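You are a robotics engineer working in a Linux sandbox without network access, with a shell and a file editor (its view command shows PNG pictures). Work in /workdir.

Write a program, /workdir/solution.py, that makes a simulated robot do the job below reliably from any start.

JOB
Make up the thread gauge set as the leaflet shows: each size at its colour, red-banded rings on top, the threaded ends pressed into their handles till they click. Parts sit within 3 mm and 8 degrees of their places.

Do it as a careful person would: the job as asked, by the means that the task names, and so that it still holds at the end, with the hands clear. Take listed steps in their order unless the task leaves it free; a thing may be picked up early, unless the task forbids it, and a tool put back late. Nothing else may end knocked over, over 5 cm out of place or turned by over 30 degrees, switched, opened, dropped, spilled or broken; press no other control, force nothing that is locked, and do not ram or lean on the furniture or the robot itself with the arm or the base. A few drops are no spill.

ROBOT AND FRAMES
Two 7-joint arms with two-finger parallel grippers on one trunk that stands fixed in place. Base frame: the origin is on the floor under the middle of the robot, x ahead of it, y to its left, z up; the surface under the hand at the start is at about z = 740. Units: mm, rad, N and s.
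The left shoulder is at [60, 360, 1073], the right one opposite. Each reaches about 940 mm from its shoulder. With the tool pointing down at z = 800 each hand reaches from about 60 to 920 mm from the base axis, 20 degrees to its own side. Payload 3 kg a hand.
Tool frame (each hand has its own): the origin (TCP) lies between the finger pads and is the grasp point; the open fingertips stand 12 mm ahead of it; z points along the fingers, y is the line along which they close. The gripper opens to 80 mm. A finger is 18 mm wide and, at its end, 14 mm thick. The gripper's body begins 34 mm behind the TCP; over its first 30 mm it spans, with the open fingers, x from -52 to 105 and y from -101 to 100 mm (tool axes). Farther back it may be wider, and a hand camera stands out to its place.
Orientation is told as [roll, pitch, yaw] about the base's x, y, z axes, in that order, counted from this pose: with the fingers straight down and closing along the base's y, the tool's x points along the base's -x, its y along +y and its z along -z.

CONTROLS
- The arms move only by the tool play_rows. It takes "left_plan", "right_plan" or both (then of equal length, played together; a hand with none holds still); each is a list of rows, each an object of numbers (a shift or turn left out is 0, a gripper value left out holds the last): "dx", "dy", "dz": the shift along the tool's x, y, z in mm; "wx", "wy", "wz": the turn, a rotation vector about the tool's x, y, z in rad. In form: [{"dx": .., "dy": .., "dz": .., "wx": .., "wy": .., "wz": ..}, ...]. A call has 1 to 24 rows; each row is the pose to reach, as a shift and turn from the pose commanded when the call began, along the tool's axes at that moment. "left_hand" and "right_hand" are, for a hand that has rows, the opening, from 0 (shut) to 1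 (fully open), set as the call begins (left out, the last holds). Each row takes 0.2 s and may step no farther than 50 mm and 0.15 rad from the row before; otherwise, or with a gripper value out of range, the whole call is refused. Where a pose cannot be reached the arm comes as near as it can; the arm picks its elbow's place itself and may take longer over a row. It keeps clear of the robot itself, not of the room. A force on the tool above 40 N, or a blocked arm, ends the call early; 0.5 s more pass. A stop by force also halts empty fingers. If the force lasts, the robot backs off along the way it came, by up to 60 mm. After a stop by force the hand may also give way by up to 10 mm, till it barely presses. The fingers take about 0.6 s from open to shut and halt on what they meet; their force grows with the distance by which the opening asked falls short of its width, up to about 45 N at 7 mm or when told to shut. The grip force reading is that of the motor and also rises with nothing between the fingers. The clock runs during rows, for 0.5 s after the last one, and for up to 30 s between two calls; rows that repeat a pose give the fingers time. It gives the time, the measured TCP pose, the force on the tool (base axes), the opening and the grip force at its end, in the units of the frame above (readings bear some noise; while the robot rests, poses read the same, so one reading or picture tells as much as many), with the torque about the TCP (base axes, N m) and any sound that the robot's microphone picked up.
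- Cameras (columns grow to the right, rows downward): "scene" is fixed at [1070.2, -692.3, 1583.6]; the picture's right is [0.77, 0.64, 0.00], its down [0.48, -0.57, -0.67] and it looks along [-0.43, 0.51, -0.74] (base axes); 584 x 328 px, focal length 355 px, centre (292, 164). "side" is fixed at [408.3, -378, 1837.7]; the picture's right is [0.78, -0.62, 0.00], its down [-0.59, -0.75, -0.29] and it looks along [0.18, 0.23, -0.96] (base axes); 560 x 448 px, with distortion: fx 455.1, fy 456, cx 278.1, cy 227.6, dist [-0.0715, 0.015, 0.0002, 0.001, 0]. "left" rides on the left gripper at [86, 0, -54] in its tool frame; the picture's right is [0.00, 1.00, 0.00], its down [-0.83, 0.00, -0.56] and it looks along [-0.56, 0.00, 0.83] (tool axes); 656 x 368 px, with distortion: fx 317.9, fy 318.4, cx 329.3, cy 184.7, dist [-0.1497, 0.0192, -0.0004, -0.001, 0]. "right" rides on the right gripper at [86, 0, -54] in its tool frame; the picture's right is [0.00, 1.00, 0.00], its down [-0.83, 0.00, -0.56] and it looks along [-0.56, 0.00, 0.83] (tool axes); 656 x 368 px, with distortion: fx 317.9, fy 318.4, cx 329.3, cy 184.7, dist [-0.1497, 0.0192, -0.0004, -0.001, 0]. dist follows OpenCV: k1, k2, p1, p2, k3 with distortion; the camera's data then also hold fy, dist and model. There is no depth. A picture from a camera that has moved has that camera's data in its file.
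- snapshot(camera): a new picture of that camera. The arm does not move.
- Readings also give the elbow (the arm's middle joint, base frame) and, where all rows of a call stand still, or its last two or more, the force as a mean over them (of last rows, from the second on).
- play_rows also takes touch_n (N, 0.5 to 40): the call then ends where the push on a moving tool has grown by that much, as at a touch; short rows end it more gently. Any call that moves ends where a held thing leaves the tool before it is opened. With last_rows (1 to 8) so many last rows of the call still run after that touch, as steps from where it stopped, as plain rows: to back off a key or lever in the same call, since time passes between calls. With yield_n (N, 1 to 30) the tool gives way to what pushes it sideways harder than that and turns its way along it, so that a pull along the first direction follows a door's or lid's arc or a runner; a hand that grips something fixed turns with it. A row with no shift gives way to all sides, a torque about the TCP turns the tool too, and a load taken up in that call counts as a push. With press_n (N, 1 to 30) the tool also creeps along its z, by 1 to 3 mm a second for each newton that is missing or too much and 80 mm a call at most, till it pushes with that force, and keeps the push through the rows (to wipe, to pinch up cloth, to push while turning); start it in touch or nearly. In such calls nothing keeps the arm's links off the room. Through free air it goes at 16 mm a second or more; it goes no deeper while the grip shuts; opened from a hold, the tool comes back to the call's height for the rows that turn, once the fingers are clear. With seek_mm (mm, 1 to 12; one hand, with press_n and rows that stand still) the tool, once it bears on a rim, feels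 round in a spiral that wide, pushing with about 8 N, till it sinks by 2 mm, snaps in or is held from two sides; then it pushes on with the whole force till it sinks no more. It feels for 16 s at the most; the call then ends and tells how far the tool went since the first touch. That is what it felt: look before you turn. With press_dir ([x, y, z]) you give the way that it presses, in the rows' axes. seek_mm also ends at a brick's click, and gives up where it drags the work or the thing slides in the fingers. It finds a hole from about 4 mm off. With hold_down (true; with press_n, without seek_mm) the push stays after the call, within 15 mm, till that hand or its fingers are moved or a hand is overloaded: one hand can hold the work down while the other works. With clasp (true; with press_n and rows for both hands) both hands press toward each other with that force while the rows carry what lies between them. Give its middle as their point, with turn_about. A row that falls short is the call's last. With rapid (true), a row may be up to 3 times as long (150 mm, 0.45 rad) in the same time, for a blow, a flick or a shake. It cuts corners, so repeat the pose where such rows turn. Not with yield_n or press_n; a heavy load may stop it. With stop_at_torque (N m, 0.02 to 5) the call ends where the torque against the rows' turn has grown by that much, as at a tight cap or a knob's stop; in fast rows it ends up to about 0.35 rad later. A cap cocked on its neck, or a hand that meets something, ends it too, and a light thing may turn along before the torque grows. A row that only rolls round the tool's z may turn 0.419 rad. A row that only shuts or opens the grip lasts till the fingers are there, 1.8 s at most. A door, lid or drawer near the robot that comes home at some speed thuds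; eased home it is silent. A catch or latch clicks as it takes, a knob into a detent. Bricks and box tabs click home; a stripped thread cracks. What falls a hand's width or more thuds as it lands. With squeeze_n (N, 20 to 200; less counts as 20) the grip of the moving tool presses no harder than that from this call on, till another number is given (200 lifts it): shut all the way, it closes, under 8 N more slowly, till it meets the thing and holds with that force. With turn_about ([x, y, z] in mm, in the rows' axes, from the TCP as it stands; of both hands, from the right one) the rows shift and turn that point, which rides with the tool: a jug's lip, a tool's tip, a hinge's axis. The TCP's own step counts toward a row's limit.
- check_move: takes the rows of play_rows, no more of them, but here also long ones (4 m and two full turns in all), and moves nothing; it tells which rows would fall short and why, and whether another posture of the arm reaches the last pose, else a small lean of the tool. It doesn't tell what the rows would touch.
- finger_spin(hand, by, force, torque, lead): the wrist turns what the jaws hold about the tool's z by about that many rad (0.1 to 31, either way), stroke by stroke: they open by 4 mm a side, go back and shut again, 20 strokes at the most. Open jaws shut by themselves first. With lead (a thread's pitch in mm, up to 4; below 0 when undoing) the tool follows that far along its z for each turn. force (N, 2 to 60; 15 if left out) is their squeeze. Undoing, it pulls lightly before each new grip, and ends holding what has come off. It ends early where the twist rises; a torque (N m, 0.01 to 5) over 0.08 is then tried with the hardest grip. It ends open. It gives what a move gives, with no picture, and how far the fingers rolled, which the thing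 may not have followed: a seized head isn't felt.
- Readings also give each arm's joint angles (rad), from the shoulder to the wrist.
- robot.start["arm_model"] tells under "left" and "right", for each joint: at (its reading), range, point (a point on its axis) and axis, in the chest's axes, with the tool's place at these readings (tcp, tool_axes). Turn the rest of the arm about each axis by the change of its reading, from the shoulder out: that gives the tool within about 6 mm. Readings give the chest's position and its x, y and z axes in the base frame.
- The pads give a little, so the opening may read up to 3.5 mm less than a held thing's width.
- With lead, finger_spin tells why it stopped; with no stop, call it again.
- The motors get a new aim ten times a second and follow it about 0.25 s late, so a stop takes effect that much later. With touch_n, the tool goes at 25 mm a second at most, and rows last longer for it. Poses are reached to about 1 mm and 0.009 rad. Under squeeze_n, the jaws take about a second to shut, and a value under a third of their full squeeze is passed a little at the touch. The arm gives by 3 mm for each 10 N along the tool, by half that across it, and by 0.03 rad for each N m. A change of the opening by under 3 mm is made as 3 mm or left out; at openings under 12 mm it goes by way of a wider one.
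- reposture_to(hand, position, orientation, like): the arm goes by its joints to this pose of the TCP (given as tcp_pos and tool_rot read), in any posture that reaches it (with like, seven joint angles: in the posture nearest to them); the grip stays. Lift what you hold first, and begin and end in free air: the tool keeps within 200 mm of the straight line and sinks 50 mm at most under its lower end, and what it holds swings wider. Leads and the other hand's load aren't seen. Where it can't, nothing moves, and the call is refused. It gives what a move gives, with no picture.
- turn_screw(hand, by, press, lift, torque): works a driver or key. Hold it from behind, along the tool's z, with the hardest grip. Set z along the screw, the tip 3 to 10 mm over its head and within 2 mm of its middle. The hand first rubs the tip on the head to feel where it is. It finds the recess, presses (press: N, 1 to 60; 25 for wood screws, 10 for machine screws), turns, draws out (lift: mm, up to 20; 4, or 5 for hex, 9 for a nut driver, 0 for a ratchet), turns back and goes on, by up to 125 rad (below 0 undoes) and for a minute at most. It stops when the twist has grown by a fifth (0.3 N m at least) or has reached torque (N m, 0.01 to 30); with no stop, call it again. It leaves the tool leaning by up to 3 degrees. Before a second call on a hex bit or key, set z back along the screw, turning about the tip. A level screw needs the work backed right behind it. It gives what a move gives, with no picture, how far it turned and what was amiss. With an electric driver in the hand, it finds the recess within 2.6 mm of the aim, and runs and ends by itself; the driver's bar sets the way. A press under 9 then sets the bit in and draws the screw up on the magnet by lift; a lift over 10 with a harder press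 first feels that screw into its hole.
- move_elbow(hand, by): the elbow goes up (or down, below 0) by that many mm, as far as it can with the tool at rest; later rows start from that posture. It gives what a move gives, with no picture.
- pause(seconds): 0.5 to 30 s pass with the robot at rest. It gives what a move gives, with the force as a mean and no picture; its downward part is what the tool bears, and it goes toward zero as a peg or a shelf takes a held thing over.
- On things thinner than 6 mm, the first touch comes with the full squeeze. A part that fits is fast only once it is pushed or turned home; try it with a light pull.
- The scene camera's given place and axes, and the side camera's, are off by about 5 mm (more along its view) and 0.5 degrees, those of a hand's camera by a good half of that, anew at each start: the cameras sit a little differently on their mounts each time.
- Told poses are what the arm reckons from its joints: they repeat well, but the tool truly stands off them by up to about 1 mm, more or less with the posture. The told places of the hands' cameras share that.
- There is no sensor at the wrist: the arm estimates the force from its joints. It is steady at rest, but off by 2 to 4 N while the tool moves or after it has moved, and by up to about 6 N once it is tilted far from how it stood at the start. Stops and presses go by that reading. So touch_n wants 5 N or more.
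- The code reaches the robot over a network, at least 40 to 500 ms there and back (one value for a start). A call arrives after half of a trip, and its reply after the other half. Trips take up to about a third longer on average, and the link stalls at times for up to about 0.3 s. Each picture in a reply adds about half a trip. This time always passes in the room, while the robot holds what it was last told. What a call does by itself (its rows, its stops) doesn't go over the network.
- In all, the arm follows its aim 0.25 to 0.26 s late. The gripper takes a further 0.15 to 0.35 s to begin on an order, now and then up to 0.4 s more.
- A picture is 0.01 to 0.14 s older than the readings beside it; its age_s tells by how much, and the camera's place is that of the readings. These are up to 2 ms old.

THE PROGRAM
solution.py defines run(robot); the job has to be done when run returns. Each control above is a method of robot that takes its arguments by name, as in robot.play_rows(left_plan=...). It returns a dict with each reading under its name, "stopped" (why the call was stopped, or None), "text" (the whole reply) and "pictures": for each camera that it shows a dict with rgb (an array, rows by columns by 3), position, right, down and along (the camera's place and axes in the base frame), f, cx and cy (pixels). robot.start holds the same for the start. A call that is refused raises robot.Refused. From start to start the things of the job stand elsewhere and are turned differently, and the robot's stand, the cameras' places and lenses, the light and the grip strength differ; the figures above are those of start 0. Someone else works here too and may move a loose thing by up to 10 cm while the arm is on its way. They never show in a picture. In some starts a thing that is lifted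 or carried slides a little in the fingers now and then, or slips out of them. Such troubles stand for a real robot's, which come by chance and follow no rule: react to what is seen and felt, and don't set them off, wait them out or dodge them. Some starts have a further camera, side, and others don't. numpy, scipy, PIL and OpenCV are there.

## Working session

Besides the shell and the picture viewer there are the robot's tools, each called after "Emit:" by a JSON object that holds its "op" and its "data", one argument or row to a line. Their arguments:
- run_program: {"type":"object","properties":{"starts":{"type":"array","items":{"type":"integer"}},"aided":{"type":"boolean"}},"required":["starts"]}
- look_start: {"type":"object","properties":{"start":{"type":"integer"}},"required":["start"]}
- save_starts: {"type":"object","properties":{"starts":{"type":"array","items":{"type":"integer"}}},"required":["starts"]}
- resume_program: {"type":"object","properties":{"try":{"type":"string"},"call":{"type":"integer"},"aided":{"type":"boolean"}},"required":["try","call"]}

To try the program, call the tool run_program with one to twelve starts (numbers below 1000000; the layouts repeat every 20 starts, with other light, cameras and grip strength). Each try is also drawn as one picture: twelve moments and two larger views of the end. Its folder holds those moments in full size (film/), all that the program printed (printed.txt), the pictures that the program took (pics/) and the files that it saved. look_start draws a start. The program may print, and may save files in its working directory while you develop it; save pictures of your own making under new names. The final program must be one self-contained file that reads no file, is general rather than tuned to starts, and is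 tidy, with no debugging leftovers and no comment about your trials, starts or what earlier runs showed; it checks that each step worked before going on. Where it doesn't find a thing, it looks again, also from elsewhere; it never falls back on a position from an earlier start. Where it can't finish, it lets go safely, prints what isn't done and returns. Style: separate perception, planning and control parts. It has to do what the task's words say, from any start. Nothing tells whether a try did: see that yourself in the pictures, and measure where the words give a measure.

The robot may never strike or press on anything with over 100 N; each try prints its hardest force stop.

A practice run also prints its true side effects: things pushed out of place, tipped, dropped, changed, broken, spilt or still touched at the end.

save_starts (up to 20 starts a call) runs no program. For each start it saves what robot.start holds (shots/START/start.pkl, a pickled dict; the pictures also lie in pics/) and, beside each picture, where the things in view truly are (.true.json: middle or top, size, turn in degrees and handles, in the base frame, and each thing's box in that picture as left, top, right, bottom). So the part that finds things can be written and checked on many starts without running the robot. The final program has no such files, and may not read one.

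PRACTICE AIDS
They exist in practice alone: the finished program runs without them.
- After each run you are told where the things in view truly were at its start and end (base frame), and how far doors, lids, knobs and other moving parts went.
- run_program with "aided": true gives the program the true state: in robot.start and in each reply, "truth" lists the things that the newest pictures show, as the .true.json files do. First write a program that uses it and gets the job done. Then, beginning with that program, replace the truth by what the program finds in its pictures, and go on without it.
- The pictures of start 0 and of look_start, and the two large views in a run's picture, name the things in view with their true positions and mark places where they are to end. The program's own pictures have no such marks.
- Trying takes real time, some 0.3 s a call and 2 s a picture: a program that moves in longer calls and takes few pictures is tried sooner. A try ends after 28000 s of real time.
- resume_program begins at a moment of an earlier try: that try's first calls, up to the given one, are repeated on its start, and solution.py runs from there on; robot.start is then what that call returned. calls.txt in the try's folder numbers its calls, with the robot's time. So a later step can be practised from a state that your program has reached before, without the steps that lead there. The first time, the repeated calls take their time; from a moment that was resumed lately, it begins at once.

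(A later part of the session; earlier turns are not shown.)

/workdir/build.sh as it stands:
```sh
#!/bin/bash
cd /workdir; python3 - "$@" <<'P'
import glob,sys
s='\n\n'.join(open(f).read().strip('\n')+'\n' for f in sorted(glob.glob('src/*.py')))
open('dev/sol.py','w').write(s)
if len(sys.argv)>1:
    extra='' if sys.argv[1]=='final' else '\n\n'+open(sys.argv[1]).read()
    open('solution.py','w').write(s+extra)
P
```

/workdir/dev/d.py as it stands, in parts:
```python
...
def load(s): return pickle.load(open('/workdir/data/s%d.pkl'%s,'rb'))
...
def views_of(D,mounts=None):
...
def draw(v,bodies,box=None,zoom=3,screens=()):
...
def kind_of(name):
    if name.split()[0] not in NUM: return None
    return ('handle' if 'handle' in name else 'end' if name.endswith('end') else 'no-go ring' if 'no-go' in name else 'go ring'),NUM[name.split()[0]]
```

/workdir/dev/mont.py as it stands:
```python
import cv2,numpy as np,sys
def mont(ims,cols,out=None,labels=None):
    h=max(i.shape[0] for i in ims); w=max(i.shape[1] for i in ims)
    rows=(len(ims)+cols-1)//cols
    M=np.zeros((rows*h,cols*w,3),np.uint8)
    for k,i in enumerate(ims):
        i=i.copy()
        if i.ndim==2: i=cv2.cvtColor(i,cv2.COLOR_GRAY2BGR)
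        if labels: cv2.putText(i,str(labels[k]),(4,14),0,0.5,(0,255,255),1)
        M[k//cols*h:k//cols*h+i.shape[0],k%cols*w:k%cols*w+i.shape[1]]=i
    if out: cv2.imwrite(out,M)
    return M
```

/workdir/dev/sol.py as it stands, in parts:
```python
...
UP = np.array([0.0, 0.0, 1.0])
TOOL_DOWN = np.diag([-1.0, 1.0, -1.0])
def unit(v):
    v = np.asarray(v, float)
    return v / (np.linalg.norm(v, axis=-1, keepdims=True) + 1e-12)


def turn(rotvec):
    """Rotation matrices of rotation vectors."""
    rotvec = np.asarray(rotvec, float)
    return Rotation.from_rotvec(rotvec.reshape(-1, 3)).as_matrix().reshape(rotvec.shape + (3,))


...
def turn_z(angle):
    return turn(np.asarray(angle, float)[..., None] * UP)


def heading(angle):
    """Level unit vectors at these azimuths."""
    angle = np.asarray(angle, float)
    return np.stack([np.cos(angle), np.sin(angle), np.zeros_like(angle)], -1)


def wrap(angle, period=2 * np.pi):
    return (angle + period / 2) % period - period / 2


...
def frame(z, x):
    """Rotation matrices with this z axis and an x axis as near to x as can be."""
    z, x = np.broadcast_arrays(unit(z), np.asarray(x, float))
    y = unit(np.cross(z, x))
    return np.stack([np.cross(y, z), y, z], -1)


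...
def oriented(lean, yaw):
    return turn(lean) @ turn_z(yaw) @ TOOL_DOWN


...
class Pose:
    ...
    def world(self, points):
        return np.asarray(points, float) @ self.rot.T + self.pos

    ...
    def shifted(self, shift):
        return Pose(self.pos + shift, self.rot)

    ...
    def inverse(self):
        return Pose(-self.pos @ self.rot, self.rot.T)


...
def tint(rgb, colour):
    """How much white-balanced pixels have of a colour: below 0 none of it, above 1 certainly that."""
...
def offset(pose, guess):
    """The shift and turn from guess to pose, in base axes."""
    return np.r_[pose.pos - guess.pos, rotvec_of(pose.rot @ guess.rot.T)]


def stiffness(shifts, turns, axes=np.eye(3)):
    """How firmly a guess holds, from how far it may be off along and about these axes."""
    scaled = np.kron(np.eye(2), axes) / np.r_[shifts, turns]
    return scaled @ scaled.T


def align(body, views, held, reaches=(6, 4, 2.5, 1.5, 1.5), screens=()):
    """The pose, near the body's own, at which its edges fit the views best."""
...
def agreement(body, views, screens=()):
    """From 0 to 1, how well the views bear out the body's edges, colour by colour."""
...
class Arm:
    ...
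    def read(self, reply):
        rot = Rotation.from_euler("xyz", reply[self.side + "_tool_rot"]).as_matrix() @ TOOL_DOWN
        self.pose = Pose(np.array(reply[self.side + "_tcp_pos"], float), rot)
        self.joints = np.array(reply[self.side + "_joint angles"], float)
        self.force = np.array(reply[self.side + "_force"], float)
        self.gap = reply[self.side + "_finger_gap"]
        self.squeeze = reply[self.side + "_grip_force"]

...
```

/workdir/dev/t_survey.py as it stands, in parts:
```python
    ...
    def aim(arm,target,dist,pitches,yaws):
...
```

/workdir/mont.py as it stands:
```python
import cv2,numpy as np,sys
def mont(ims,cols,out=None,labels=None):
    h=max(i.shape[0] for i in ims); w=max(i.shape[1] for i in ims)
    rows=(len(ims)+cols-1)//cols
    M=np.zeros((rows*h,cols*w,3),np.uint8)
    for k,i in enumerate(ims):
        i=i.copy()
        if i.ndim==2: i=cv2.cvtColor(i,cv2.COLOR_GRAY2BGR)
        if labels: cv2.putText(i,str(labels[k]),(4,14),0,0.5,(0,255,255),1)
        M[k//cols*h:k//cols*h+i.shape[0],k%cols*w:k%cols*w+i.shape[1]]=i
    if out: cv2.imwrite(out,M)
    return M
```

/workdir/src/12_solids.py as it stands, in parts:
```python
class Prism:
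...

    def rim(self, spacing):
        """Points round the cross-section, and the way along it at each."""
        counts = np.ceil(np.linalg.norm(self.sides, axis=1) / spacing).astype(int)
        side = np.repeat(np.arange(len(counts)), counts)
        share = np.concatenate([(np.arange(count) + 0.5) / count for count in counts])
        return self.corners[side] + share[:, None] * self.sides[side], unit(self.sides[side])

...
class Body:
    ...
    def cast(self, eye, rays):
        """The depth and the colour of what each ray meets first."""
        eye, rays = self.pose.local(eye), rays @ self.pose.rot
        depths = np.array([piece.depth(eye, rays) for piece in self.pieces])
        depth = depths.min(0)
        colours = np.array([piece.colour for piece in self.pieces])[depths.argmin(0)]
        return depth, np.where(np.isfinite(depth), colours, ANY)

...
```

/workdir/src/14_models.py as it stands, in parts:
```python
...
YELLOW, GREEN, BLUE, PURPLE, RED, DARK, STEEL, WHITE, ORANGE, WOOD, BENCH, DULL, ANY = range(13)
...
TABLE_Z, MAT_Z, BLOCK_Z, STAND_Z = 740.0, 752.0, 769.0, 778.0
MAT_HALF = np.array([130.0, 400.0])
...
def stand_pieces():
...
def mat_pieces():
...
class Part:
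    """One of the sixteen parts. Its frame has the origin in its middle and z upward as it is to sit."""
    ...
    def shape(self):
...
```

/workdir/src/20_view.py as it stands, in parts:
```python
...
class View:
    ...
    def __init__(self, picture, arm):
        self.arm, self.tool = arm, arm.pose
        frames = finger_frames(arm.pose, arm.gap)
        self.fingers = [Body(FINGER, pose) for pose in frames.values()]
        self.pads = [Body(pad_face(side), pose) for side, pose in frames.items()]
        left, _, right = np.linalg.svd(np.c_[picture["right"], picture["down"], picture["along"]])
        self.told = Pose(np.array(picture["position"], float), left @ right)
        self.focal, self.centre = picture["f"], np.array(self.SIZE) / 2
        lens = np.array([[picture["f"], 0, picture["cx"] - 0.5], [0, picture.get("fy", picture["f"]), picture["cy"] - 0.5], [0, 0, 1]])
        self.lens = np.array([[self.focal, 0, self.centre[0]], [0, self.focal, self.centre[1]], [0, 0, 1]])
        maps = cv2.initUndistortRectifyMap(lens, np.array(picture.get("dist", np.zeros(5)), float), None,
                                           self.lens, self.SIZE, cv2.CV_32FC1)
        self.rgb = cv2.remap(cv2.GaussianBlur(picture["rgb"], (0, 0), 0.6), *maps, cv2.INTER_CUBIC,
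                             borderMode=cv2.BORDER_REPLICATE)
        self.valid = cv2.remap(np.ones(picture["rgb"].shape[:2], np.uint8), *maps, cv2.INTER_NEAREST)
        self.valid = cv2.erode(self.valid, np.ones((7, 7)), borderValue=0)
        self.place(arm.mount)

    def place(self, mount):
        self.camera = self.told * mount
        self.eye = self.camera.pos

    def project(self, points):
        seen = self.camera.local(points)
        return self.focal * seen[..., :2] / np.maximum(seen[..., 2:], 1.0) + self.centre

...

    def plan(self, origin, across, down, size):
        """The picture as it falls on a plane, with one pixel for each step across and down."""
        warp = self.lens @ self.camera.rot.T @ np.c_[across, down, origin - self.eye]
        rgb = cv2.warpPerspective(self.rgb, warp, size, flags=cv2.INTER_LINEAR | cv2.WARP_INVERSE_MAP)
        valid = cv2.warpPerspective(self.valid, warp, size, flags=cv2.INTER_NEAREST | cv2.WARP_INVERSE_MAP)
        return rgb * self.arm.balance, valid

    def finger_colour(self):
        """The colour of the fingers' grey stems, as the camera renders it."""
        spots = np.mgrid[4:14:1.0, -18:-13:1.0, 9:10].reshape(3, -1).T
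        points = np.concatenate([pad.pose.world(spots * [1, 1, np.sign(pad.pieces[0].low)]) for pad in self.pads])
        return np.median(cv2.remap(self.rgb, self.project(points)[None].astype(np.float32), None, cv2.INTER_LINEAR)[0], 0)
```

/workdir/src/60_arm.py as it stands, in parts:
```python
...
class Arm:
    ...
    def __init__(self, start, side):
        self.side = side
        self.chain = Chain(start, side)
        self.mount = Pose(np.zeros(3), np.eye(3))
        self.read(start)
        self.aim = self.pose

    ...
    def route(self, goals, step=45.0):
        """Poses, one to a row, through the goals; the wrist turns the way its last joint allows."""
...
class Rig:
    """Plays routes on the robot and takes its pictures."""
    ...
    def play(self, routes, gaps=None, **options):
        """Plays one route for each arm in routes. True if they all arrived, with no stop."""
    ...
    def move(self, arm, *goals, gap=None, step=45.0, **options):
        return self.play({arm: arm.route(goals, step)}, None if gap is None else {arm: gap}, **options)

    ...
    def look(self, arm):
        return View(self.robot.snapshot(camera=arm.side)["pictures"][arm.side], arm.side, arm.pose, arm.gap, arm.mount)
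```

```bash
cd /workdir; python3 - <<'E'
s=open('src/20_view.py').read()
a=s.index("    def plan("); b=s.index("    def finger_colour")
s=s[:a]+'''    def layers(self):
        """For each pixel its share in the parts' colours, and lastly whether it shows the room at all."""
        if self.cached_layers is None:
            room = self.valid.copy()
            for finger in self.fingers:
                for piece in finger.pieces:
                    hull = cv2.convexHull(self.project(finger.pose.world(piece.vertices())).astype(np.int32))
                    cv2.fillConvexPoly(room, hull, 0)
            rgb = self.rgb * self.arm.balance
            shares = [np.clip(tint(rgb, colour), 0, 1) * room for colour in range(STEEL + 1)]
            self.cached_layers = (255 * np.dstack(shares + [room])).astype(np.uint8)
        return self.cached_layers

    def plan(self, image, origin, across, down, size):
        """One of the view's images as it falls on a plane, with a pixel for each step across and down."""
        warp = self.lens @ self.camera.rot.T @ np.c_[across, down, origin - self.eye]
        return cv2.warpPerspective(image, warp, size, flags=cv2.INTER_LINEAR | cv2.WARP_INVERSE_MAP)

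'''+s[b:]
s=s.replace("        self.place(arm.mount)\n","        self.cached_layers = None\n        self.place(arm.mount)\n")
open('src/20_view.py','w').write(s)
s=open('src/12_solids.py').read()
s=s.replace("    def rim(self",'''    def vertices(self):
        return np.array([(x, y, z) for x, y in self.corners for z in (self.low, self.high)])

    def rim(self''')
open('src/12_solids.py','w').write(s)
E
cat > src/26_search.py <<'E'
# ======================================================================================
# Perception: searching for the parts
# ======================================================================================

class Overhead:
    """The colours that some views show on level planes within a window."""

    CELL = 2.0

    def __init__(self, views, centre, half):
        self.views = views
        self.corner = np.asarray(centre, float)[:2] - half
        self.shape = tuple((2 * np.asarray(half) / self.CELL).astype(int))
        self.cells = np.moveaxis(np.indices(self.shape), 0, -1) * self.CELL + self.corner
        self.levels = {}

    def at(self, z):
        """One map for each colour, on the plane at about this height."""
        z = 4 * round(z / 4)
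        if z not in self.levels:
            total = np.zeros((*self.shape, STEEL + 2), np.float32)
            for view in self.views:
                layers = view.plan(view.layers(), np.r_[self.corner, z], [0, self.CELL, 0], [self.CELL, 0, 0], self.shape[::-1])
                away = np.dstack([self.cells - view.eye[:2], np.full(self.shape, z - view.eye[2])]).astype(np.float32)
                ahead = away @ view.camera.rot[:, 2] > 0
                total += layers * (ahead * (4e4 / (away ** 2).sum(2)) ** 2)[..., None]
            self.levels[z] = cv2.split(total[..., :-1] / (total[..., -1:] + 1e-3))
        return self.levels[z]

    def stencils(self, pieces, rot):
        """For each colour of a body seen from above: a kernel that weighs it against its surroundings."""
        radius = int(max(np.linalg.norm(piece.vertices() @ rot[:2].T, axis=1).max() for piece in pieces) / self.CELL) + 4
        spots = np.mgrid[-radius - 0.25:radius + 0.5:0.5, -radius - 0.25:radius + 0.5:0.5, 0:1].reshape(3, -1).T * self.CELL
        eye = 1e5 * UP
        colours = Body(pieces, Pose(np.zeros(3), rot)).cast(eye, unit(spots - eye))[1].reshape(4 * radius + 2, -1)
        kernels = {}
        for colour in set(colours[colours <= STEEL]):
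            inside = (colours == colour).astype(np.float32)
            around = cv2.dilate(inside, cv2.getStructuringElement(cv2.MORPH_ELLIPSE, (11, 11))) - inside
            kernel = (inside / inside.sum() - around / around.sum()) * inside.sum() ** 0.3
            kernels[colour] = cv2.resize(kernel, None, fx=0.5, fy=0.5, interpolation=cv2.INTER_AREA)
        full = sum(np.maximum(kernel, 0).sum() for kernel in kernels.values())
        return {colour: kernel / full for colour, kernel in kernels.items()}

    def matches(self, pieces, rots, heights, rise, count):
        """The likeliest poses of a body at these turns and heights; what shows of it is higher by rise."""
        best, which = np.full(self.shape, -1, np.float32), np.zeros(self.shape, int)
        options = []
        for rot in rots:
            kernels = self.stencils(pieces, rot)
            for height in heights:
                maps = self.at(height + rise)
                score = sum(cv2.filter2D(maps[colour], -1, kernel) for colour, kernel in kernels.items())
                which[score > best] = len(options)
                best = np.maximum(best, score)
                options.append((height, rot))
        peaks = np.argwhere((best == ndimage.maximum_filter(best, 9)) & (best > 0.12))
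        peaks = sorted(map(tuple, peaks), key=lambda peak: -best[peak])[:count]
        return [(best[peak], Pose(np.r_[self.cells[peak], options[which[peak]][0]], options[which[peak]][1])) for peak in peaks]


def find_stand(views):
    """The stand's pose, as told by its colour patches, or None."""
    pieces = [piece for piece in stand_pieces() if piece.colour <= PURPLE]
    found = Overhead(views, (560, 0), np.array([400, 500])).matches(pieces, turn_z(np.radians(np.arange(-48, 49, 3))), [0], STAND_Z, 1)
    if not found or found[0][0] < 0.4:
        return None
    body = Body(stand_pieces(), found[0][1])
    return align(body, views, stiffness((20, 20, 1), (1e-3, 1e-3, 0.1)), (8, 6, 4, 3))


def lying_rot(azimuth, slope=0.0):
    """A part with its top toward this azimuth, raised by slope, and a handle's flat turned down."""
    azimuth, slope = np.asarray(azimuth, float), np.asarray(slope, float)
    return frame(heading(azimuth) * np.cos(slope)[..., None] + np.sin(slope)[..., None] * UP, UP)


def is_upright(pose):
    return pose.rot[2, 2] > 0.7


def mat_edge(stand, point):
    """How far a point lies beyond the mat's nearest edge, and the way out over that edge."""
    local = stand.local(point)[:2]
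    beyond = np.abs(local) - MAT_HALF
    axis = beyond.argmax()
    return beyond[axis], stand.rot[:, axis] * np.sign(local[axis])


def support_height(stand, point):
    if np.all(np.abs(stand.local(point)[:2]) < STAND_HALF):
        return STAND_Z
    return MAT_Z if mat_edge(stand, point)[0] < 0 else TABLE_Z


def resting_guesses(part, stand, pose):
    """The ways in which a part seen at about this pose may rest there, each with how firmly it holds."""
    def at(height, rot):
        return Pose(np.r_[pose.pos[:2], height], rot)

    beyond, outward = mat_edge(stand, pose.pos)
    floors = {support_height(stand, pose.pos)} | ({MAT_Z, TABLE_Z} if abs(beyond) < 6 else set())
    radius, half, step = part.width / 2, part.length / 2, MAT_Z - TABLE_Z
    if not is_upright(pose):
        azimuth = np.arctan2(pose.rot[1, 2], pose.rot[0, 2])
        guesses = [(at(floor + radius, pose.rot), stiffness((1.0, 5, 5), (0.3, 0.04, 0.1), pose.rot)) for floor in floors]
        if -6 < beyond < half + 10:
            guesses += [(at(MAT_Z + radius - 4, lying_rot(azimuth, slope)), stiffness((5, 5, 5), (0.3, 0.3, 0.3)))
                        for slope in (-0.3, 0.3)]
        return guesses
    lean = 0.02 if part.is_ring else 0.05
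    guesses = [(at(floor + half, pose.rot), stiffness((5, 5, 1.2), (lean, lean, 0.3))) for floor in floors]
    if part.is_ring and -5 < beyond < radius + 3:
        tilt = 0.3
        for _ in range(5):
            tilt = np.arctan2(step, max(beyond - 2 * half * np.sin(tilt) + radius * np.cos(tilt), step))
        middle = at(TABLE_Z + radius * np.sin(tilt) + half * np.cos(tilt), turn(tilt * np.cross(UP, outward)))
        guesses.append((middle.shifted(-half * np.sin(tilt) * outward), stiffness((5, 5, 1.5), (0.06, 0.06, 0.3))))
    return guesses


@dataclass
class Sighting:
    part: Part
    pose: Pose
    held: np.ndarray
    score: float


def best_views(views, point, count=4):
    """The nearest views that show a point past the fingers."""
    def shows(view):
        ray = unit(point - view.eye)[None]
        return view.shows(point[None])[0] and all(np.isinf(finger.cast(view.eye, ray)[0][0]) for finger in view.fingers)
    return sorted(filter(shows, views), key=lambda view: np.linalg.norm(view.eye - point))[:count]


def sight(part, guess, held, views, screens, reaches=(6, 4, 2.5, 1.5)):
    """Fits a part to the views, beginning at a guess, and rates the fit."""
    views = best_views(views, guess.pos)
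    pose = align(part.body(guess), views, held, reaches, screens)
    strain = offset(pose, guess) @ held @ offset(pose, guess)
    return Sighting(part, pose, held, agreement(part.body(pose), views, screens) - 0.01 * max(strain - 6, 0))


def sightings(part, overhead, stand, screens):
    """Where in the overhead's window a part may be."""
    floors = np.array([TABLE_Z, MAT_Z, STAND_Z])
    spins = np.radians([0, 15, 30, 45] if part.kind == "handle" else [0])
    found = overhead.matches(part.pieces, turn_z(spins), floors + part.length / 2, part.length / 2, 2)
    if not part.is_ring:
        azimuths = np.radians(np.arange(0, 360, 15))
        found += overhead.matches(part.pieces, lying_rot(azimuths), floors[:2] + part.width / 2, 0, 5 if part.kind == "end" else 2)
    return [sight(part, guess, held, overhead.views, screens)
            for _, pose in found for guess, held in resting_guesses(part, stand, pose)]
E
sed -i 's/^MAT_HALF = .*/MAT_HALF, STAND_HALF = np.array([130.0, 400.0]), np.array([66.5, 146.0])/' src/14_models.py
./build.sh; cat >> dev/d.py <<'E'
def calibrated(s):
    M=pickle.load(open('/workdir/v/mounts1.pkl','rb'))[s]; D=load(s)
    return D,views_of(D,{k:Pose(*M[k][:2]) for k in M}),Pose(*M['right'][2:])
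E
cat > dev/e9.py <<'E'
import sys,time; sys.path.insert(0,'dev')
from d import *
cv2.setNumThreads(1)
for s in map(int,sys.argv[1:]):
    D,V,stand=calibrated(s); t=time.time()
    p=find_stand([v for v in views_of(D) if v.tag=='over']); t1=time.time()-t
    print('==',s,p.pos-stand.pos,round(t1,1))
    W=[v for v in V if v.tag in('survey','over')]; O=Overhead(W,stand.pos,np.array([260,600])); scr=[Body([q for q in stand_pieces()[:1]+mat_pieces() if q.colour==DULL][:10],stand)]
    for n,tr in D['truth'].items():
        k=kind_of(n)
        if k is None: continue
        pt=Part(*k); S=sorted(sightings(pt,O,stand,scr),key=lambda x:-x.score); c=np.array(tr['centre'])
        good=[x for x in S if np.linalg.norm(x.pose.pos-c)<6]; bad=[x for x in S if np.linalg.norm(x.pose.pos-c)>=6]
        g=good[0] if good else None; b=bad[0] if bad else None
        if g is None or g.score<.55 or (b and b.score>g.score-.15) or np.linalg.norm(g.pose.pos-c)>2.5 or abs(np.degrees(np.arccos(g.pose.rot[2,2]))-tr['tilt'])>4:
            print(pt.name,tr['tilt'],'| good',g and (round(g.score,2),g.pose.pos-c,round(np.degrees(np.arccos(g.pose.rot[2,2])))),'| bad',b and (round(b.score,2),(b.pose.pos-c).round(),round(np.degrees(np.arccos(b.pose.rot[2,2])))))
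    print('time',round(time.time()-t,1))
E
(python3 dev/e9.py 0 1 2 > v/o1.txt 2>&1 & python3 dev/e9.py 3 4 5 > v/o2.txt 2>&1; wait); cat v/o1.txt v/o2.txt | sed 's/np.float64//g; s/array//g'
```

```text
== 0 [ 1.04 -3.58  1.26] 8.7
M12 end 90 | good None | bad ((0.45), ([-120.,  121.,  -11.]), 89)
M16 end 90 | good ((0.46), ([-0.03,  0.05,  0.19]), 90) | bad ((0.54), ([  67., -934.,    1.]), 91)
M20 end 90 | good ((0.47), ([ 0.01, -2.05, -0.8 ]), 90) | bad ((0.57), ([-81., 133.,  13.]), 90)
M24 end 90 | good ((0.4), ([ 0.55, -0.88, -0.72]), 89) | bad ((0.28), ([-26., 286.,  -1.]), 90)
time 26.6
== 1 [-2.73 -2.77 -0.18] 10.6
M16 handle 0 | good ((0.38), ([-0.48, -0.53,  0.75]), 0) | bad ((0.24), ([  83., -337.,  -28.]), 79)
M12 end 90 | good None | bad ((0.63), ([-202.,   43.,   -6.]), 106)
M16 end 90 | good ((0.52), ([ 1.68, -2.34,  0.07]), 88) | bad ((0.45), ([ 1., -2.,  7.]), 105)
M20 end 89 | good None | bad ((0.6), ([-271.,   31.,  -11.]), 89)
time 28.9
== 2 [-1.44  3.85  0.18] 8.5
M12 end 90 | good None | bad ((0.63), ([-153.,   45.,    1.]), 90)
M16 end 90 | good ((0.37), ([ 1.78,  0.32, -0.27]), 91) | bad ((0.41), ([ 108., -744.,    1.]), 91)
M20 end 90 | good ((0.44), ([-1.97, -0.69,  0.1 ]), 89) | bad ((0.33), ([-133.,  445.,   -0.]), 89)
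M24 end 90 | good ((0.51), ([-1.01, -2.17, -0.43]), 89) | bad ((0.38), ([271., 170.,  -1.]), 1)
time 25.6
== 3 [-4.11  2.87 -0.06] 8.5
M20 handle 0 | good ((0.54), ([ 0.5 , -0.37, -0.05]), 1) | bad ((0.26), ([-216.,  -41.,  -30.]), 78)
M12 end 90 | good ((0.37), ([ 0.12,  0.21, -1.03]), 89) | bad ((0.49), ([-20.,  90., -10.]), 91)
M16 end 90 | good ((0.56), ([ 0.  , -0.17, -0.  ]), 88) | bad ((0.45), ([-1.,  1.,  6.]), 106)
M20 end 90 | good ((0.28), ([ 0.07, -1.9 , -0.55]), 91) | bad ((0.4), ([-133.,  309.,   -0.]), 90)
time 26.5
== 4 [ 0.47 -0.29 -0.78] 10.3
M16 handle 0 | good ((0.53), ([ 0.82,  1.43, -0.2 ]), 0) | bad ((0.3), ([  1.,   1., -11.]), 1)
M24 handle 90 | good ((0.52), ([-1.46, -1.55, -0.01]), 91) | bad ((0.24), ([17., -6.,  0.]), 88)
M12 end 90 | good ((0.43), ([-0.51,  1.59, -1.71]), 110) | bad ((0.4), ([-172.,  -88.,    0.]), 89)
M16 end 90 | good ((0.38), ([ 0.03,  1.12, -0.14]), 89) | bad ((0.24), ([  -2., -456.,   -0.]), 91)
M20 end 90 | good None | bad ((0.31), ([-190.,  391.,   -0.]), 89)
time 27.8
== 5 [-1.39  5.76 -1.71] 8.4
M20 handle 0 | good ((0.52), ([-0.53, -0.47,  0.87]), 1) | bad ((0.27), ([-247.,   43.,  -31.]), 108)
M12 end 90 | good ((0.61), ([ 0.2 ,  1.71, -0.34]), 90) | bad ((0.61), ([-88., -49.,   1.]), 89)
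M16 end 90 | good ((0.41), ([ 2.55,  0.23, -0.57]), 90) | bad ((0.44), ([ 159., -703.,    1.]), 90)
M20 end 90 | good None | bad ((0.32), ([-198.,  311.,   -0.]), 91)
M24 end 90 | good ((0.33), ([ 3.47, -2.05, -0.31]), 90) | bad ((0.3), ([-32., 306.,  -0.]), 90)
time 25.7
```

```bash
cd /workdir; cat > dev/e10.py <<'E'
import sys,time; sys.path.insert(0,'dev')
from d import *
ims=[];crops=[]
for s in (2,4,5):
    D,V,stand=calibrated(s)
    W=[v for v in V if v.tag in('survey','over')]; O=Overhead(W,stand.pos,np.array([260,600]))
    ims.append(cv2.resize((O.at(760)[STEEL]*255).astype(np.uint8),None,fx=1.4,fy=1.4))
    for n,tr in D['truth'].items():
        k=kind_of(n)
        if k is None or k[0]!='end': continue
        pt=Part(*k); c=np.array(tr['centre']); U=best_views([v for v in V if v.tag!='calib'],c,4)
        S=[sight(pt,Pose(c,lying_rot(np.radians(tr['yaw']+a))),stiffness((2,2,.5),(.1,.1,.1)),U,(),(3,2,1.5)) for a in(0,90,180,270)]
        g=max(S,key=lambda x:x.score)
        for v in U[:3]:
            h=34*318/np.linalg.norm(v.eye-c); crops.append(draw(v,[pt.body(g.pose)],around(v,c,h),140/h))
cv2.imwrite('v/a.png',mont(crops,6)); mont(ims,2,'v/b.png')
E
python3 dev/e10.py
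```

```text
(no output)
```

View /workdir/v/a.png

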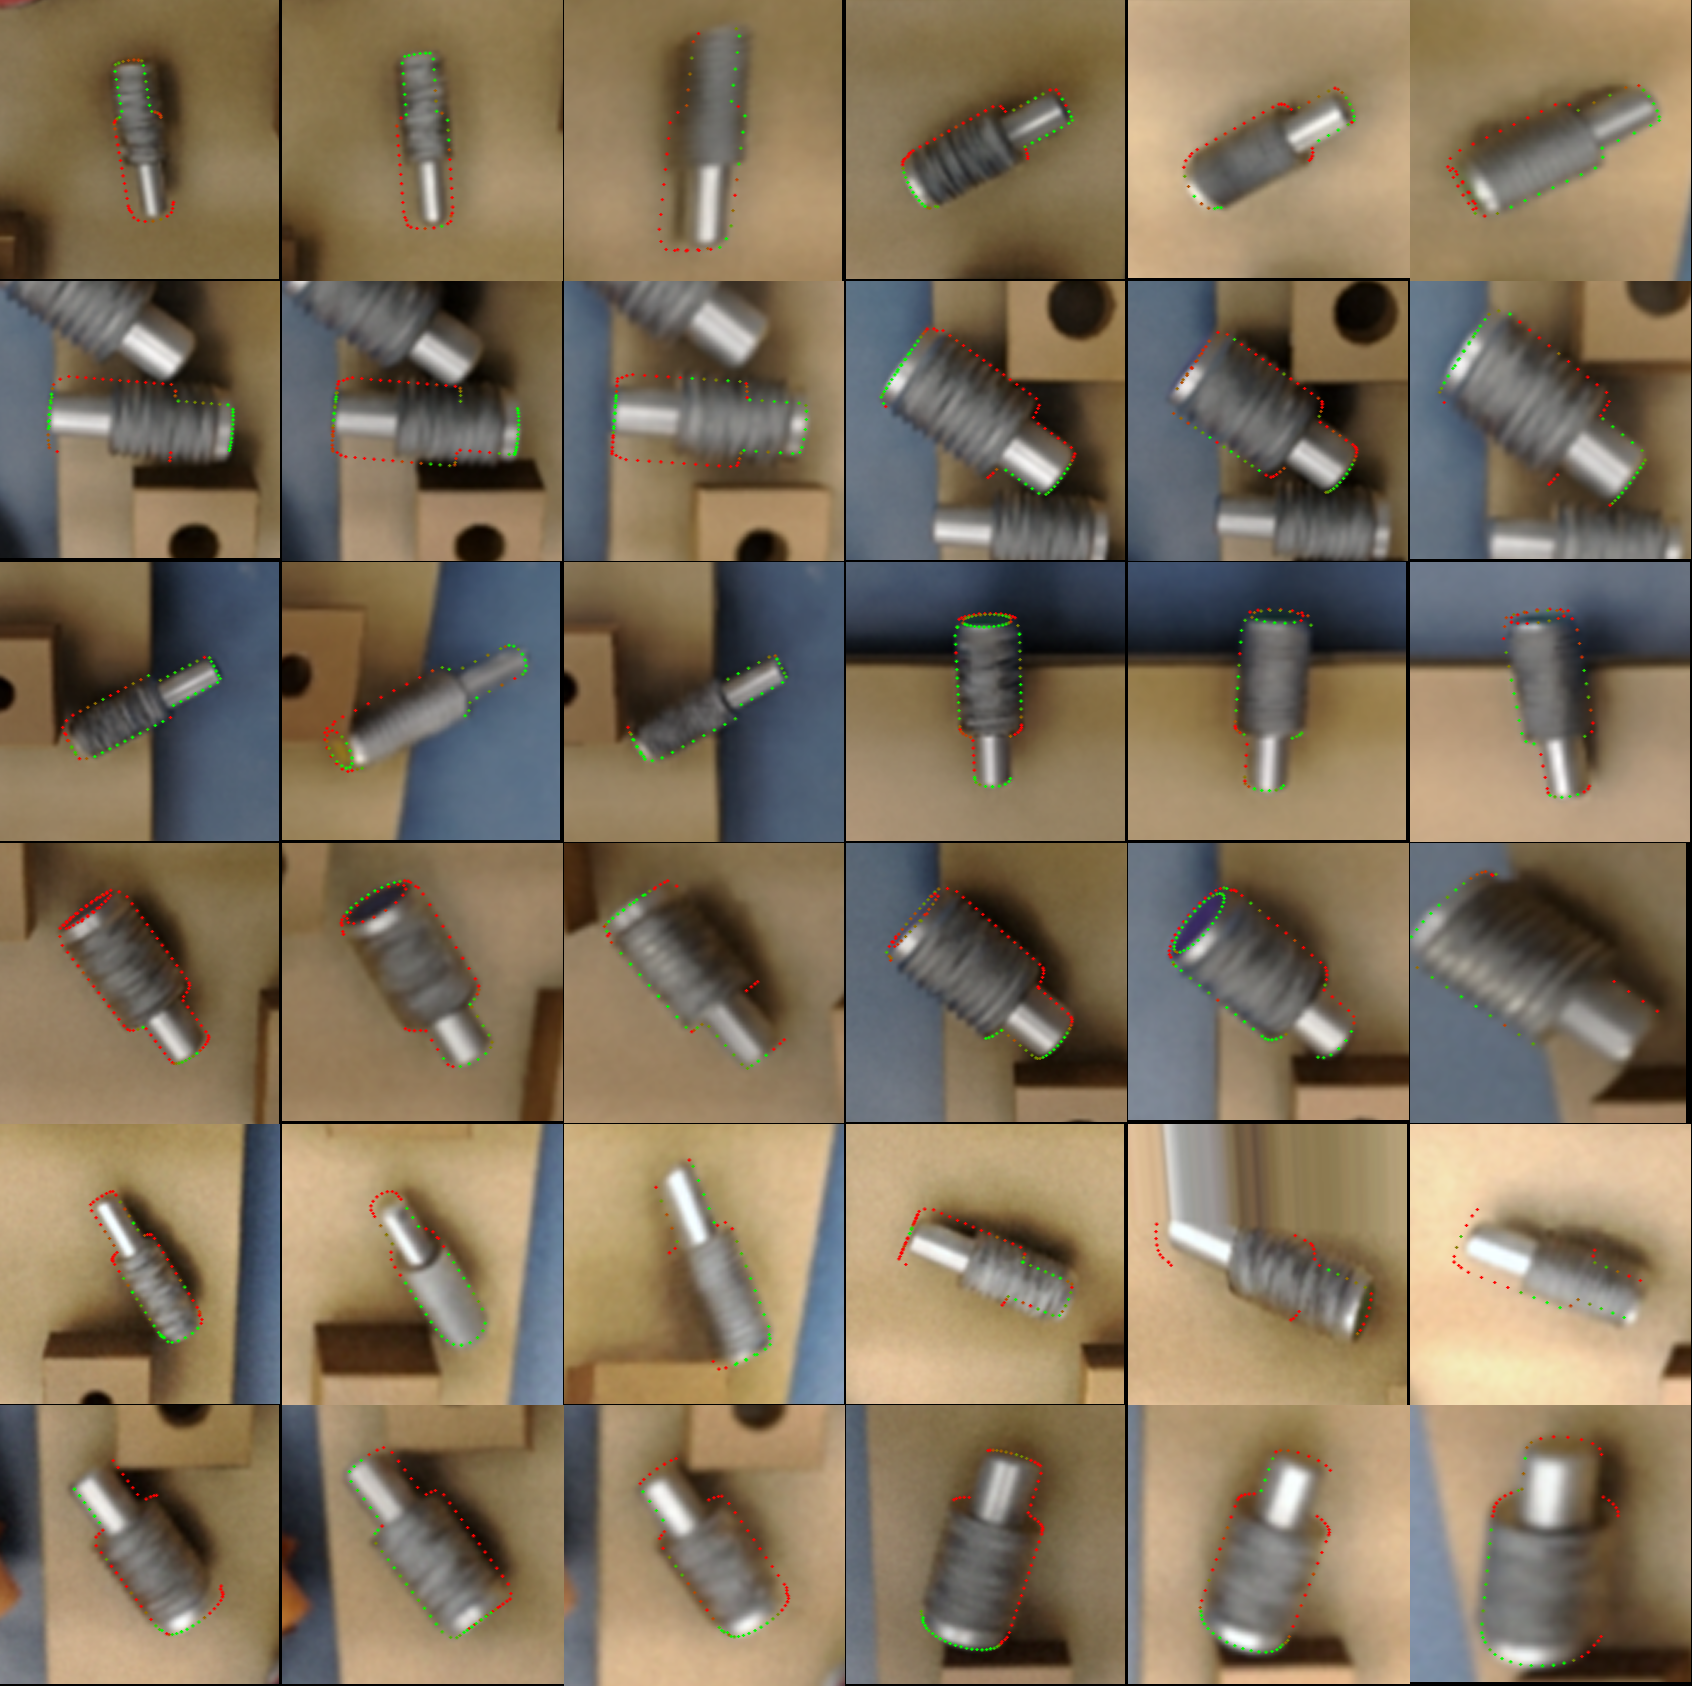

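View /workdir/v/b.png

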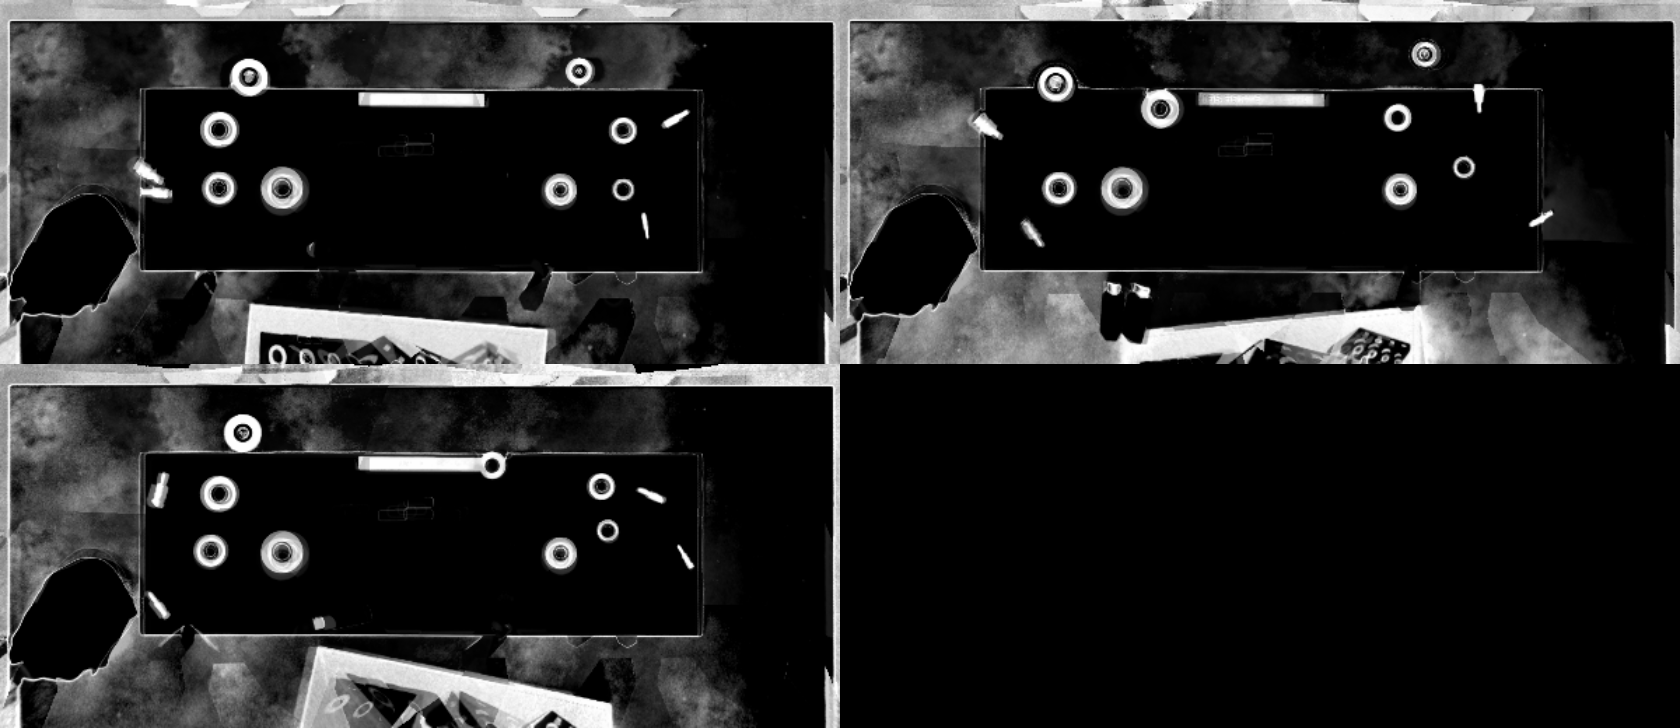

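```bash
cd /workdir
python3 - <<'E'
s=open('src/60_arm.py').read()
s=s.replace("        self.read(start)\n","        self.balance = np.ones(3, np.float32)\n        self.read(start)\n")
s=s.replace('["pictures"][arm.side], arm.side, arm.pose, arm.gap, arm.mount)','["pictures"][arm.side], arm)')
open('src/60_arm.py','w').write(s)
E
cat > dev/t_end.py <<'E'
import pickle,time
np.set_printoptions(precision=1,suppress=True,linewidth=200)
LOG=[]
def run(robot):
    rig=Rig(robot); L,R=rig.arms['left'],rig.arms['right']; T={t['name']:t for t in robot.start['truth']}
    def snap(tag,*names):
        o=robot.snapshot(camera='left')
        for t in o['truth']: T[t['name']]=t
        LOG.append(dict(tag=tag,side='left',pic=o['pictures']['left'],truth=o['truth'],pos=L.pose.pos,rot=L.pose.rot,gap=L.gap))
        print(tag,L.pose.pos,L.force,L.gap,rig.stopped,rig.heard.strip(),[(T[n]['centre'],T[n]['tilt']) for n in names],round(time.time()-t0)); rig.heard=''
        pickle.dump(LOG,open('log.pkl','wb'))
    t0=time.time(); H='green plug gauge handle'; E='sixteen millimetre go end'
    rig.play({R:R.route([Pose(np.array([420,-430,1050.]),TOOL_DOWN)]),L:L.route([Pose(np.array([500,200,1000.]),TOOL_DOWN)])})
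    snap('over',H,E)
    o=np.array([460,15,0.]); h=np.array(T[H]['centre']); yaw=wrap(np.radians(T[H]['yaw']-90),np.pi/3)
    g=Pose(h+[0,0,25],oriented([0,0,0],yaw))
    rig.move(L,g.shifted([0,0,50]),gap=40); rig.move(L,g); rig.move(L,g,g,g,g,gap=0); rig.move(L,g.shifted([0,0,60]))
    p=Pose(o+[42.3,50,800.5+25],TOOL_DOWN)
    rig.move(L,p.shifted([0,0,60]),p.shifted([0,0,20])); snap('hover',H); rig.move(L,p.shifted([0,0,-1]),touch_n=7); snap('in',H)
    rig.move(L,*[L.aim]*5,press_n=8); snap('pressed',H)
    rig.move(L,*[L.aim]*3,gap=34); rig.move(L,p.shifted([0,0,100])); snap('free',H,E)
    c=np.array(T[E]['centre']); s=heading(np.radians(T[E]['yaw']-90)); s*=-np.sign(s[1]); b=np.radians(45)
    rot=frame(np.sin(b)*s-np.cos(b)*UP,UP); g=Pose(c-s*4+[0,0,7.5],rot)
    rig.move(L,g.shifted([0,0,150]),g.shifted([0,0,35]),gap=32); snap('pre',E); rig.move(L,g,touch_n=7); snap('down',E)
    rig.move(L,*[L.aim]*4,gap=0); snap('shut',E); held=L.pose.inverse()*Pose(c,frame(-s,UP))
    rig.move(L,g.shifted([0,0,40])); snap('lift',E); rig.move(L,g.shifted([0,0,150]))
    top=np.array(T[H]['centre'])+[0,0,37.5]; top[2]=838
    seat=Pose(top+[0,0,20.5-14],frame(UP,[-1,0,0]))*held.inverse(); print('seat',seat.pos,seat.rot[:,2])
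    rig.move(L,seat.shifted([0,0,90])); snap('high',E,H)
    rig.move(L,seat.shifted([0,0,20])); snap('hover',E,H)
    rig.move(L,seat.shifted([0,0,-2]),touch_n=6); snap('touch',E,H)
    d=list(map(float,L.aim.rot.T@-UP))
    for n in (8,16,28):
        rig.move(L,*[L.aim]*5,press_n=n,press_dir=d); snap('press%d'%n,E,H)
    rig.move(L,*[L.aim]*3,gap=32); rig.move(L,seat.shifted([0,0,60])); snap('free',E,H)
E
./build.sh dev/t_end.py
```

```text
(no output)
```

Emit:
{"op": "run_program", "data": {
  "starts": [11],
  "aided": true
}}

```text
start 11: the program ran to its end; ended at 57 s after 39 calls; force stops 0; side effects: none; picture: runs/010_start11/film.png
truly, at the start (base frame, mm): twelve millimetre go ring middle [310.0, 151.0, 747.0], turned 96.0 degrees; twelve millimetre no-go ring middle [428.0, 282.0, 757.0], turned 157.0 degrees; yellow plug gauge handle middle [555.0, 290.0, 791.0], turned -90.0 degrees; sixteen millimetre go ring middle [468.0, 215.0, 760.0], turned -90.0 degrees; sixteen millimetre no-go ring middle [294.0, 252.0, 746.0], turned -16.0 degrees; green plug gauge handle middle [562.0, 132.0, 789.0], turned 114.0 degrees; twenty millimetre go ring middle [288.0, -168.0, 749.0], turned 168.0 degrees; twenty millimetre no-go ring middle [468.0, -273.0, 758.0], turned -90.0 degrees; blue plug gauge handle middle [555.0, -340.0, 764.0], turned 3.0 degrees; twenty-four millimetre go ring middle [468.0, -185.0, 762.0], turned -90.0 degrees; twenty-four millimetre no-go ring middle [350.0, -271.0, 759.0], turned -116.0 degrees; purple plug gauge handle middle [555.0, -190.0, 791.0], turned -90.0 degrees; twelve millimetre go end middle [472.0, 401.0, 758.0], turned -90.0 degrees; sixteen millimetre go end middle [375.0,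 364.0, 760.0], turned 4.0 degrees; twenty millimetre go end middle [505.0, -350.0, 775.0], turned -90.0 degrees; twenty-four millimetre go end middle [448.0, -380.0, 764.0], turned -30.0 degrees
truly, at the end (base frame, mm): twelve millimetre go ring middle [310.0, 151.0, 747.0], turned 96.0 degrees; twelve millimetre no-go ring middle [428.0, 282.0, 757.0], turned 157.0 degrees; yellow plug gauge handle middle [555.0, 290.0, 791.0], turned -90.0 degrees; sixteen millimetre go ring middle [468.0, 215.0, 760.0], turned -90.0 degrees; sixteen millimetre no-go ring middle [294.0, 252.0, 746.0], turned -16.0 degrees; green plug gauge handle middle [503.0, 65.0, 800.0], turned 90.0 degrees; twenty millimetre go ring middle [288.0, -168.0, 749.0], turned 168.0 degrees; twenty millimetre no-go ring middle [468.0, -273.0, 758.0], turned -90.0 degrees; blue plug gauge handle middle [555.0, -340.0, 764.0], turned 3.0 degrees; twenty-four millimetre go ring middle [468.0, -185.0, 762.0], turned -90.0 degrees; twenty-four millimetre no-go ring middle [350.0, -271.0, 759.0], turned -116.0 degrees; purple plug gauge handle middle [555.0, -190.0, 791.0], turned -90.0 degrees; twelve millimetre go end middle [472.0, 401.0, 758.0], turned -90.0 degrees; sixteen millimetre go end middle [502.0, 65.0, 848.0], turned -167.0 degrees; twenty millimetre go end middle [505.0, -350.0, 775.0], turned -90.0 degrees; twenty-four millimetre go end middle [448.0, -380.0, 764.0], turned -30.0 degrees
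over [ 500.2  200.1 1000.1] [-1.8  0.1 -1.9] 80.1 None  [([562.0, 132.0, 789.0], 0), ([375.0, 364.0, 760.0], 90)] 4
hover [502.   65.5 845.1] [-1.3 -0.2 -3.1] 21.0 None  [([502.0, 66.0, 821.0], 0)] 21
in [502.   64.6 825.4] [-1.4  0.5  1.1] 21.0 None  [([502.0, 65.0, 801.0], 0)] 28
pressed [502.   64.5 825.4] [-2.6  1.6  8.9] 21.0 None  [([502.0, 65.0, 801.0], 0)] 40
free [501.9  65.7 922.8] [ 0.7 -0.4 -2. ] 33.9 None  [([502.0, 65.0, 800.0], 0), ([375.0, 364.0, 760.0], 90)] 52
pre [375.4 368.  803.2] [-0.3 -0.8  1.5] 31.1 None  [([375.0, 364.0, 760.0], 90)] 57
down [375.7 367.7 770.9] [-1.2  0.8 -0.7] 30.8 stopped in row 1 (left hand): the force on the tool changed by as much as was asked; the commanded pose now lies on the row's line, as far along as the tool got  [([375.0, 364.0, 760.0], 90)] 65
shut [375.8 367.7 770.9] [-0.3  0.4 -1.8] 14.3 None  [([376.0, 364.0, 760.0], 90)] 77
lift [374.8 368.5 807.5] [-0.6 -0.9 -1.1] 14.3 None  [([375.0, 365.0, 796.0], 91)] 82
seat [491.1  63.9 848.1] [ 0.7 -0.  -0.7]
high [492.4  64.8 939. ] [ 0.1  1.3 -3.9] 14.3 None  [([503.0, 65.0, 936.0], 1), ([502.0, 65.0, 800.0], 0)] 95
hover [491.4  64.2 868. ] [-0.8  0.6 -2.1] 14.3 None  [([502.0, 64.0, 865.0], 1), ([502.0, 65.0, 800.0], 0)] 101
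touch [490.9  64.8 856.6] [ 0.1 -2.  -3.2] 14.3 stopped in row 1 (left hand): the force on the tool changed by as much as was asked; the commanded pose now lies on the row's line, as far along as the tool got  [([502.0, 65.0, 853.0], 1), ([502.0, 64.0, 803.0], 0)] 109
press8 [490.7  64.5 852.7] [-0.5 -2.   7. ] 14.3 None  [([502.0, 65.0, 849.0], 0), ([502.0, 64.0, 800.0], 0)] 119
press16 [490.5  64.6 852. ] [ 0.  -2.3 14.8] 14.3 None  [([502.0, 65.0, 849.0], 1), ([502.0, 64.0, 800.0], 0)] 130
press28 [489.8  64.5 850.9] [-3. -2. 27.] 14.3 None  [([501.0, 65.0, 848.0], 2), ([502.0, 64.0, 800.0], 0)] 140
free [493.4  63.2 897. ] [ 1.4 -0.6 -0.3] 32.2 None  [([502.0, 65.0, 848.0], 2), ([503.0, 65.0, 800.0], 0)] 150
```

```bash
cd /workdir; tail -22 runs/010_start11/calls.txt | cut -c1-260; python3 - <<'E'
import sys; sys.path.insert(0,'dev')
from d import *
L=pickle.load(open('runs/010_start11/log.pkl','rb'))
sel=[L[i] for i in (5,6,8,9,10,11,14,15)]
mont([cv2.resize(l['pic']['rgb'][:,120:540,::-1],None,fx=1.05,fy=1.05) for l in sel],4,'v/a.png',[l['tag'] for l in sel])
for l in L[10:]: print(l['tag'],[(t['centre'],t['foot_top_z'],t['yaw']) for t in l['truth'] if 'green' in t['name'] or t['name']=='sixteen millimetre go end'])
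E
```

```text
18 28.8 s play_rows
19 29.2 s snapshot
20 31.4 s play_rows
21 31.8 s snapshot
22 33.0 s play_rows
23 33.4 s snapshot
24 35.0 s play_rows
25 40.4 s play_rows
26 40.8 s snapshot
27 42.3 s play_rows
28 42.6 s snapshot
29 44.5 s play_rows
30 44.9 s snapshot
31 46.9 s play_rows
32 47.2 s snapshot
33 49.3 s play_rows
34 49.6 s snapshot
35 51.6 s play_rows
36 52.0 s snapshot
37 54.6 s play_rows
38 55.8 s play_rows
39 56.2 s snapshot
hover [([502.0, 65.0, 800.0], [763.0, 838.0], 90.0), ([502.0, 64.0, 865.0], [844.0, 885.0], -168.0)]
touch [([502.0, 64.0, 803.0], [766.0, 841.0], 90.0), ([502.0, 65.0, 853.0], [833.0, 874.0], -168.0)]
press8 [([502.0, 64.0, 800.0], [763.0, 838.0], 90.0), ([502.0, 65.0, 849.0], [828.0, 870.0], -168.0)]
press16 [([502.0, 64.0, 800.0], [763.0, 838.0], 90.0), ([502.0, 65.0, 849.0], [828.0, 869.0], -167.0)]
press28 [([502.0, 64.0, 800.0], [763.0, 838.0], 90.0), ([501.0, 65.0, 848.0], [827.0, 869.0], -167.0)]
free [([503.0, 65.0, 800.0], [763.0, 838.0], 90.0), ([502.0, 65.0, 848.0], [827.0, 869.0], -167.0)]
```

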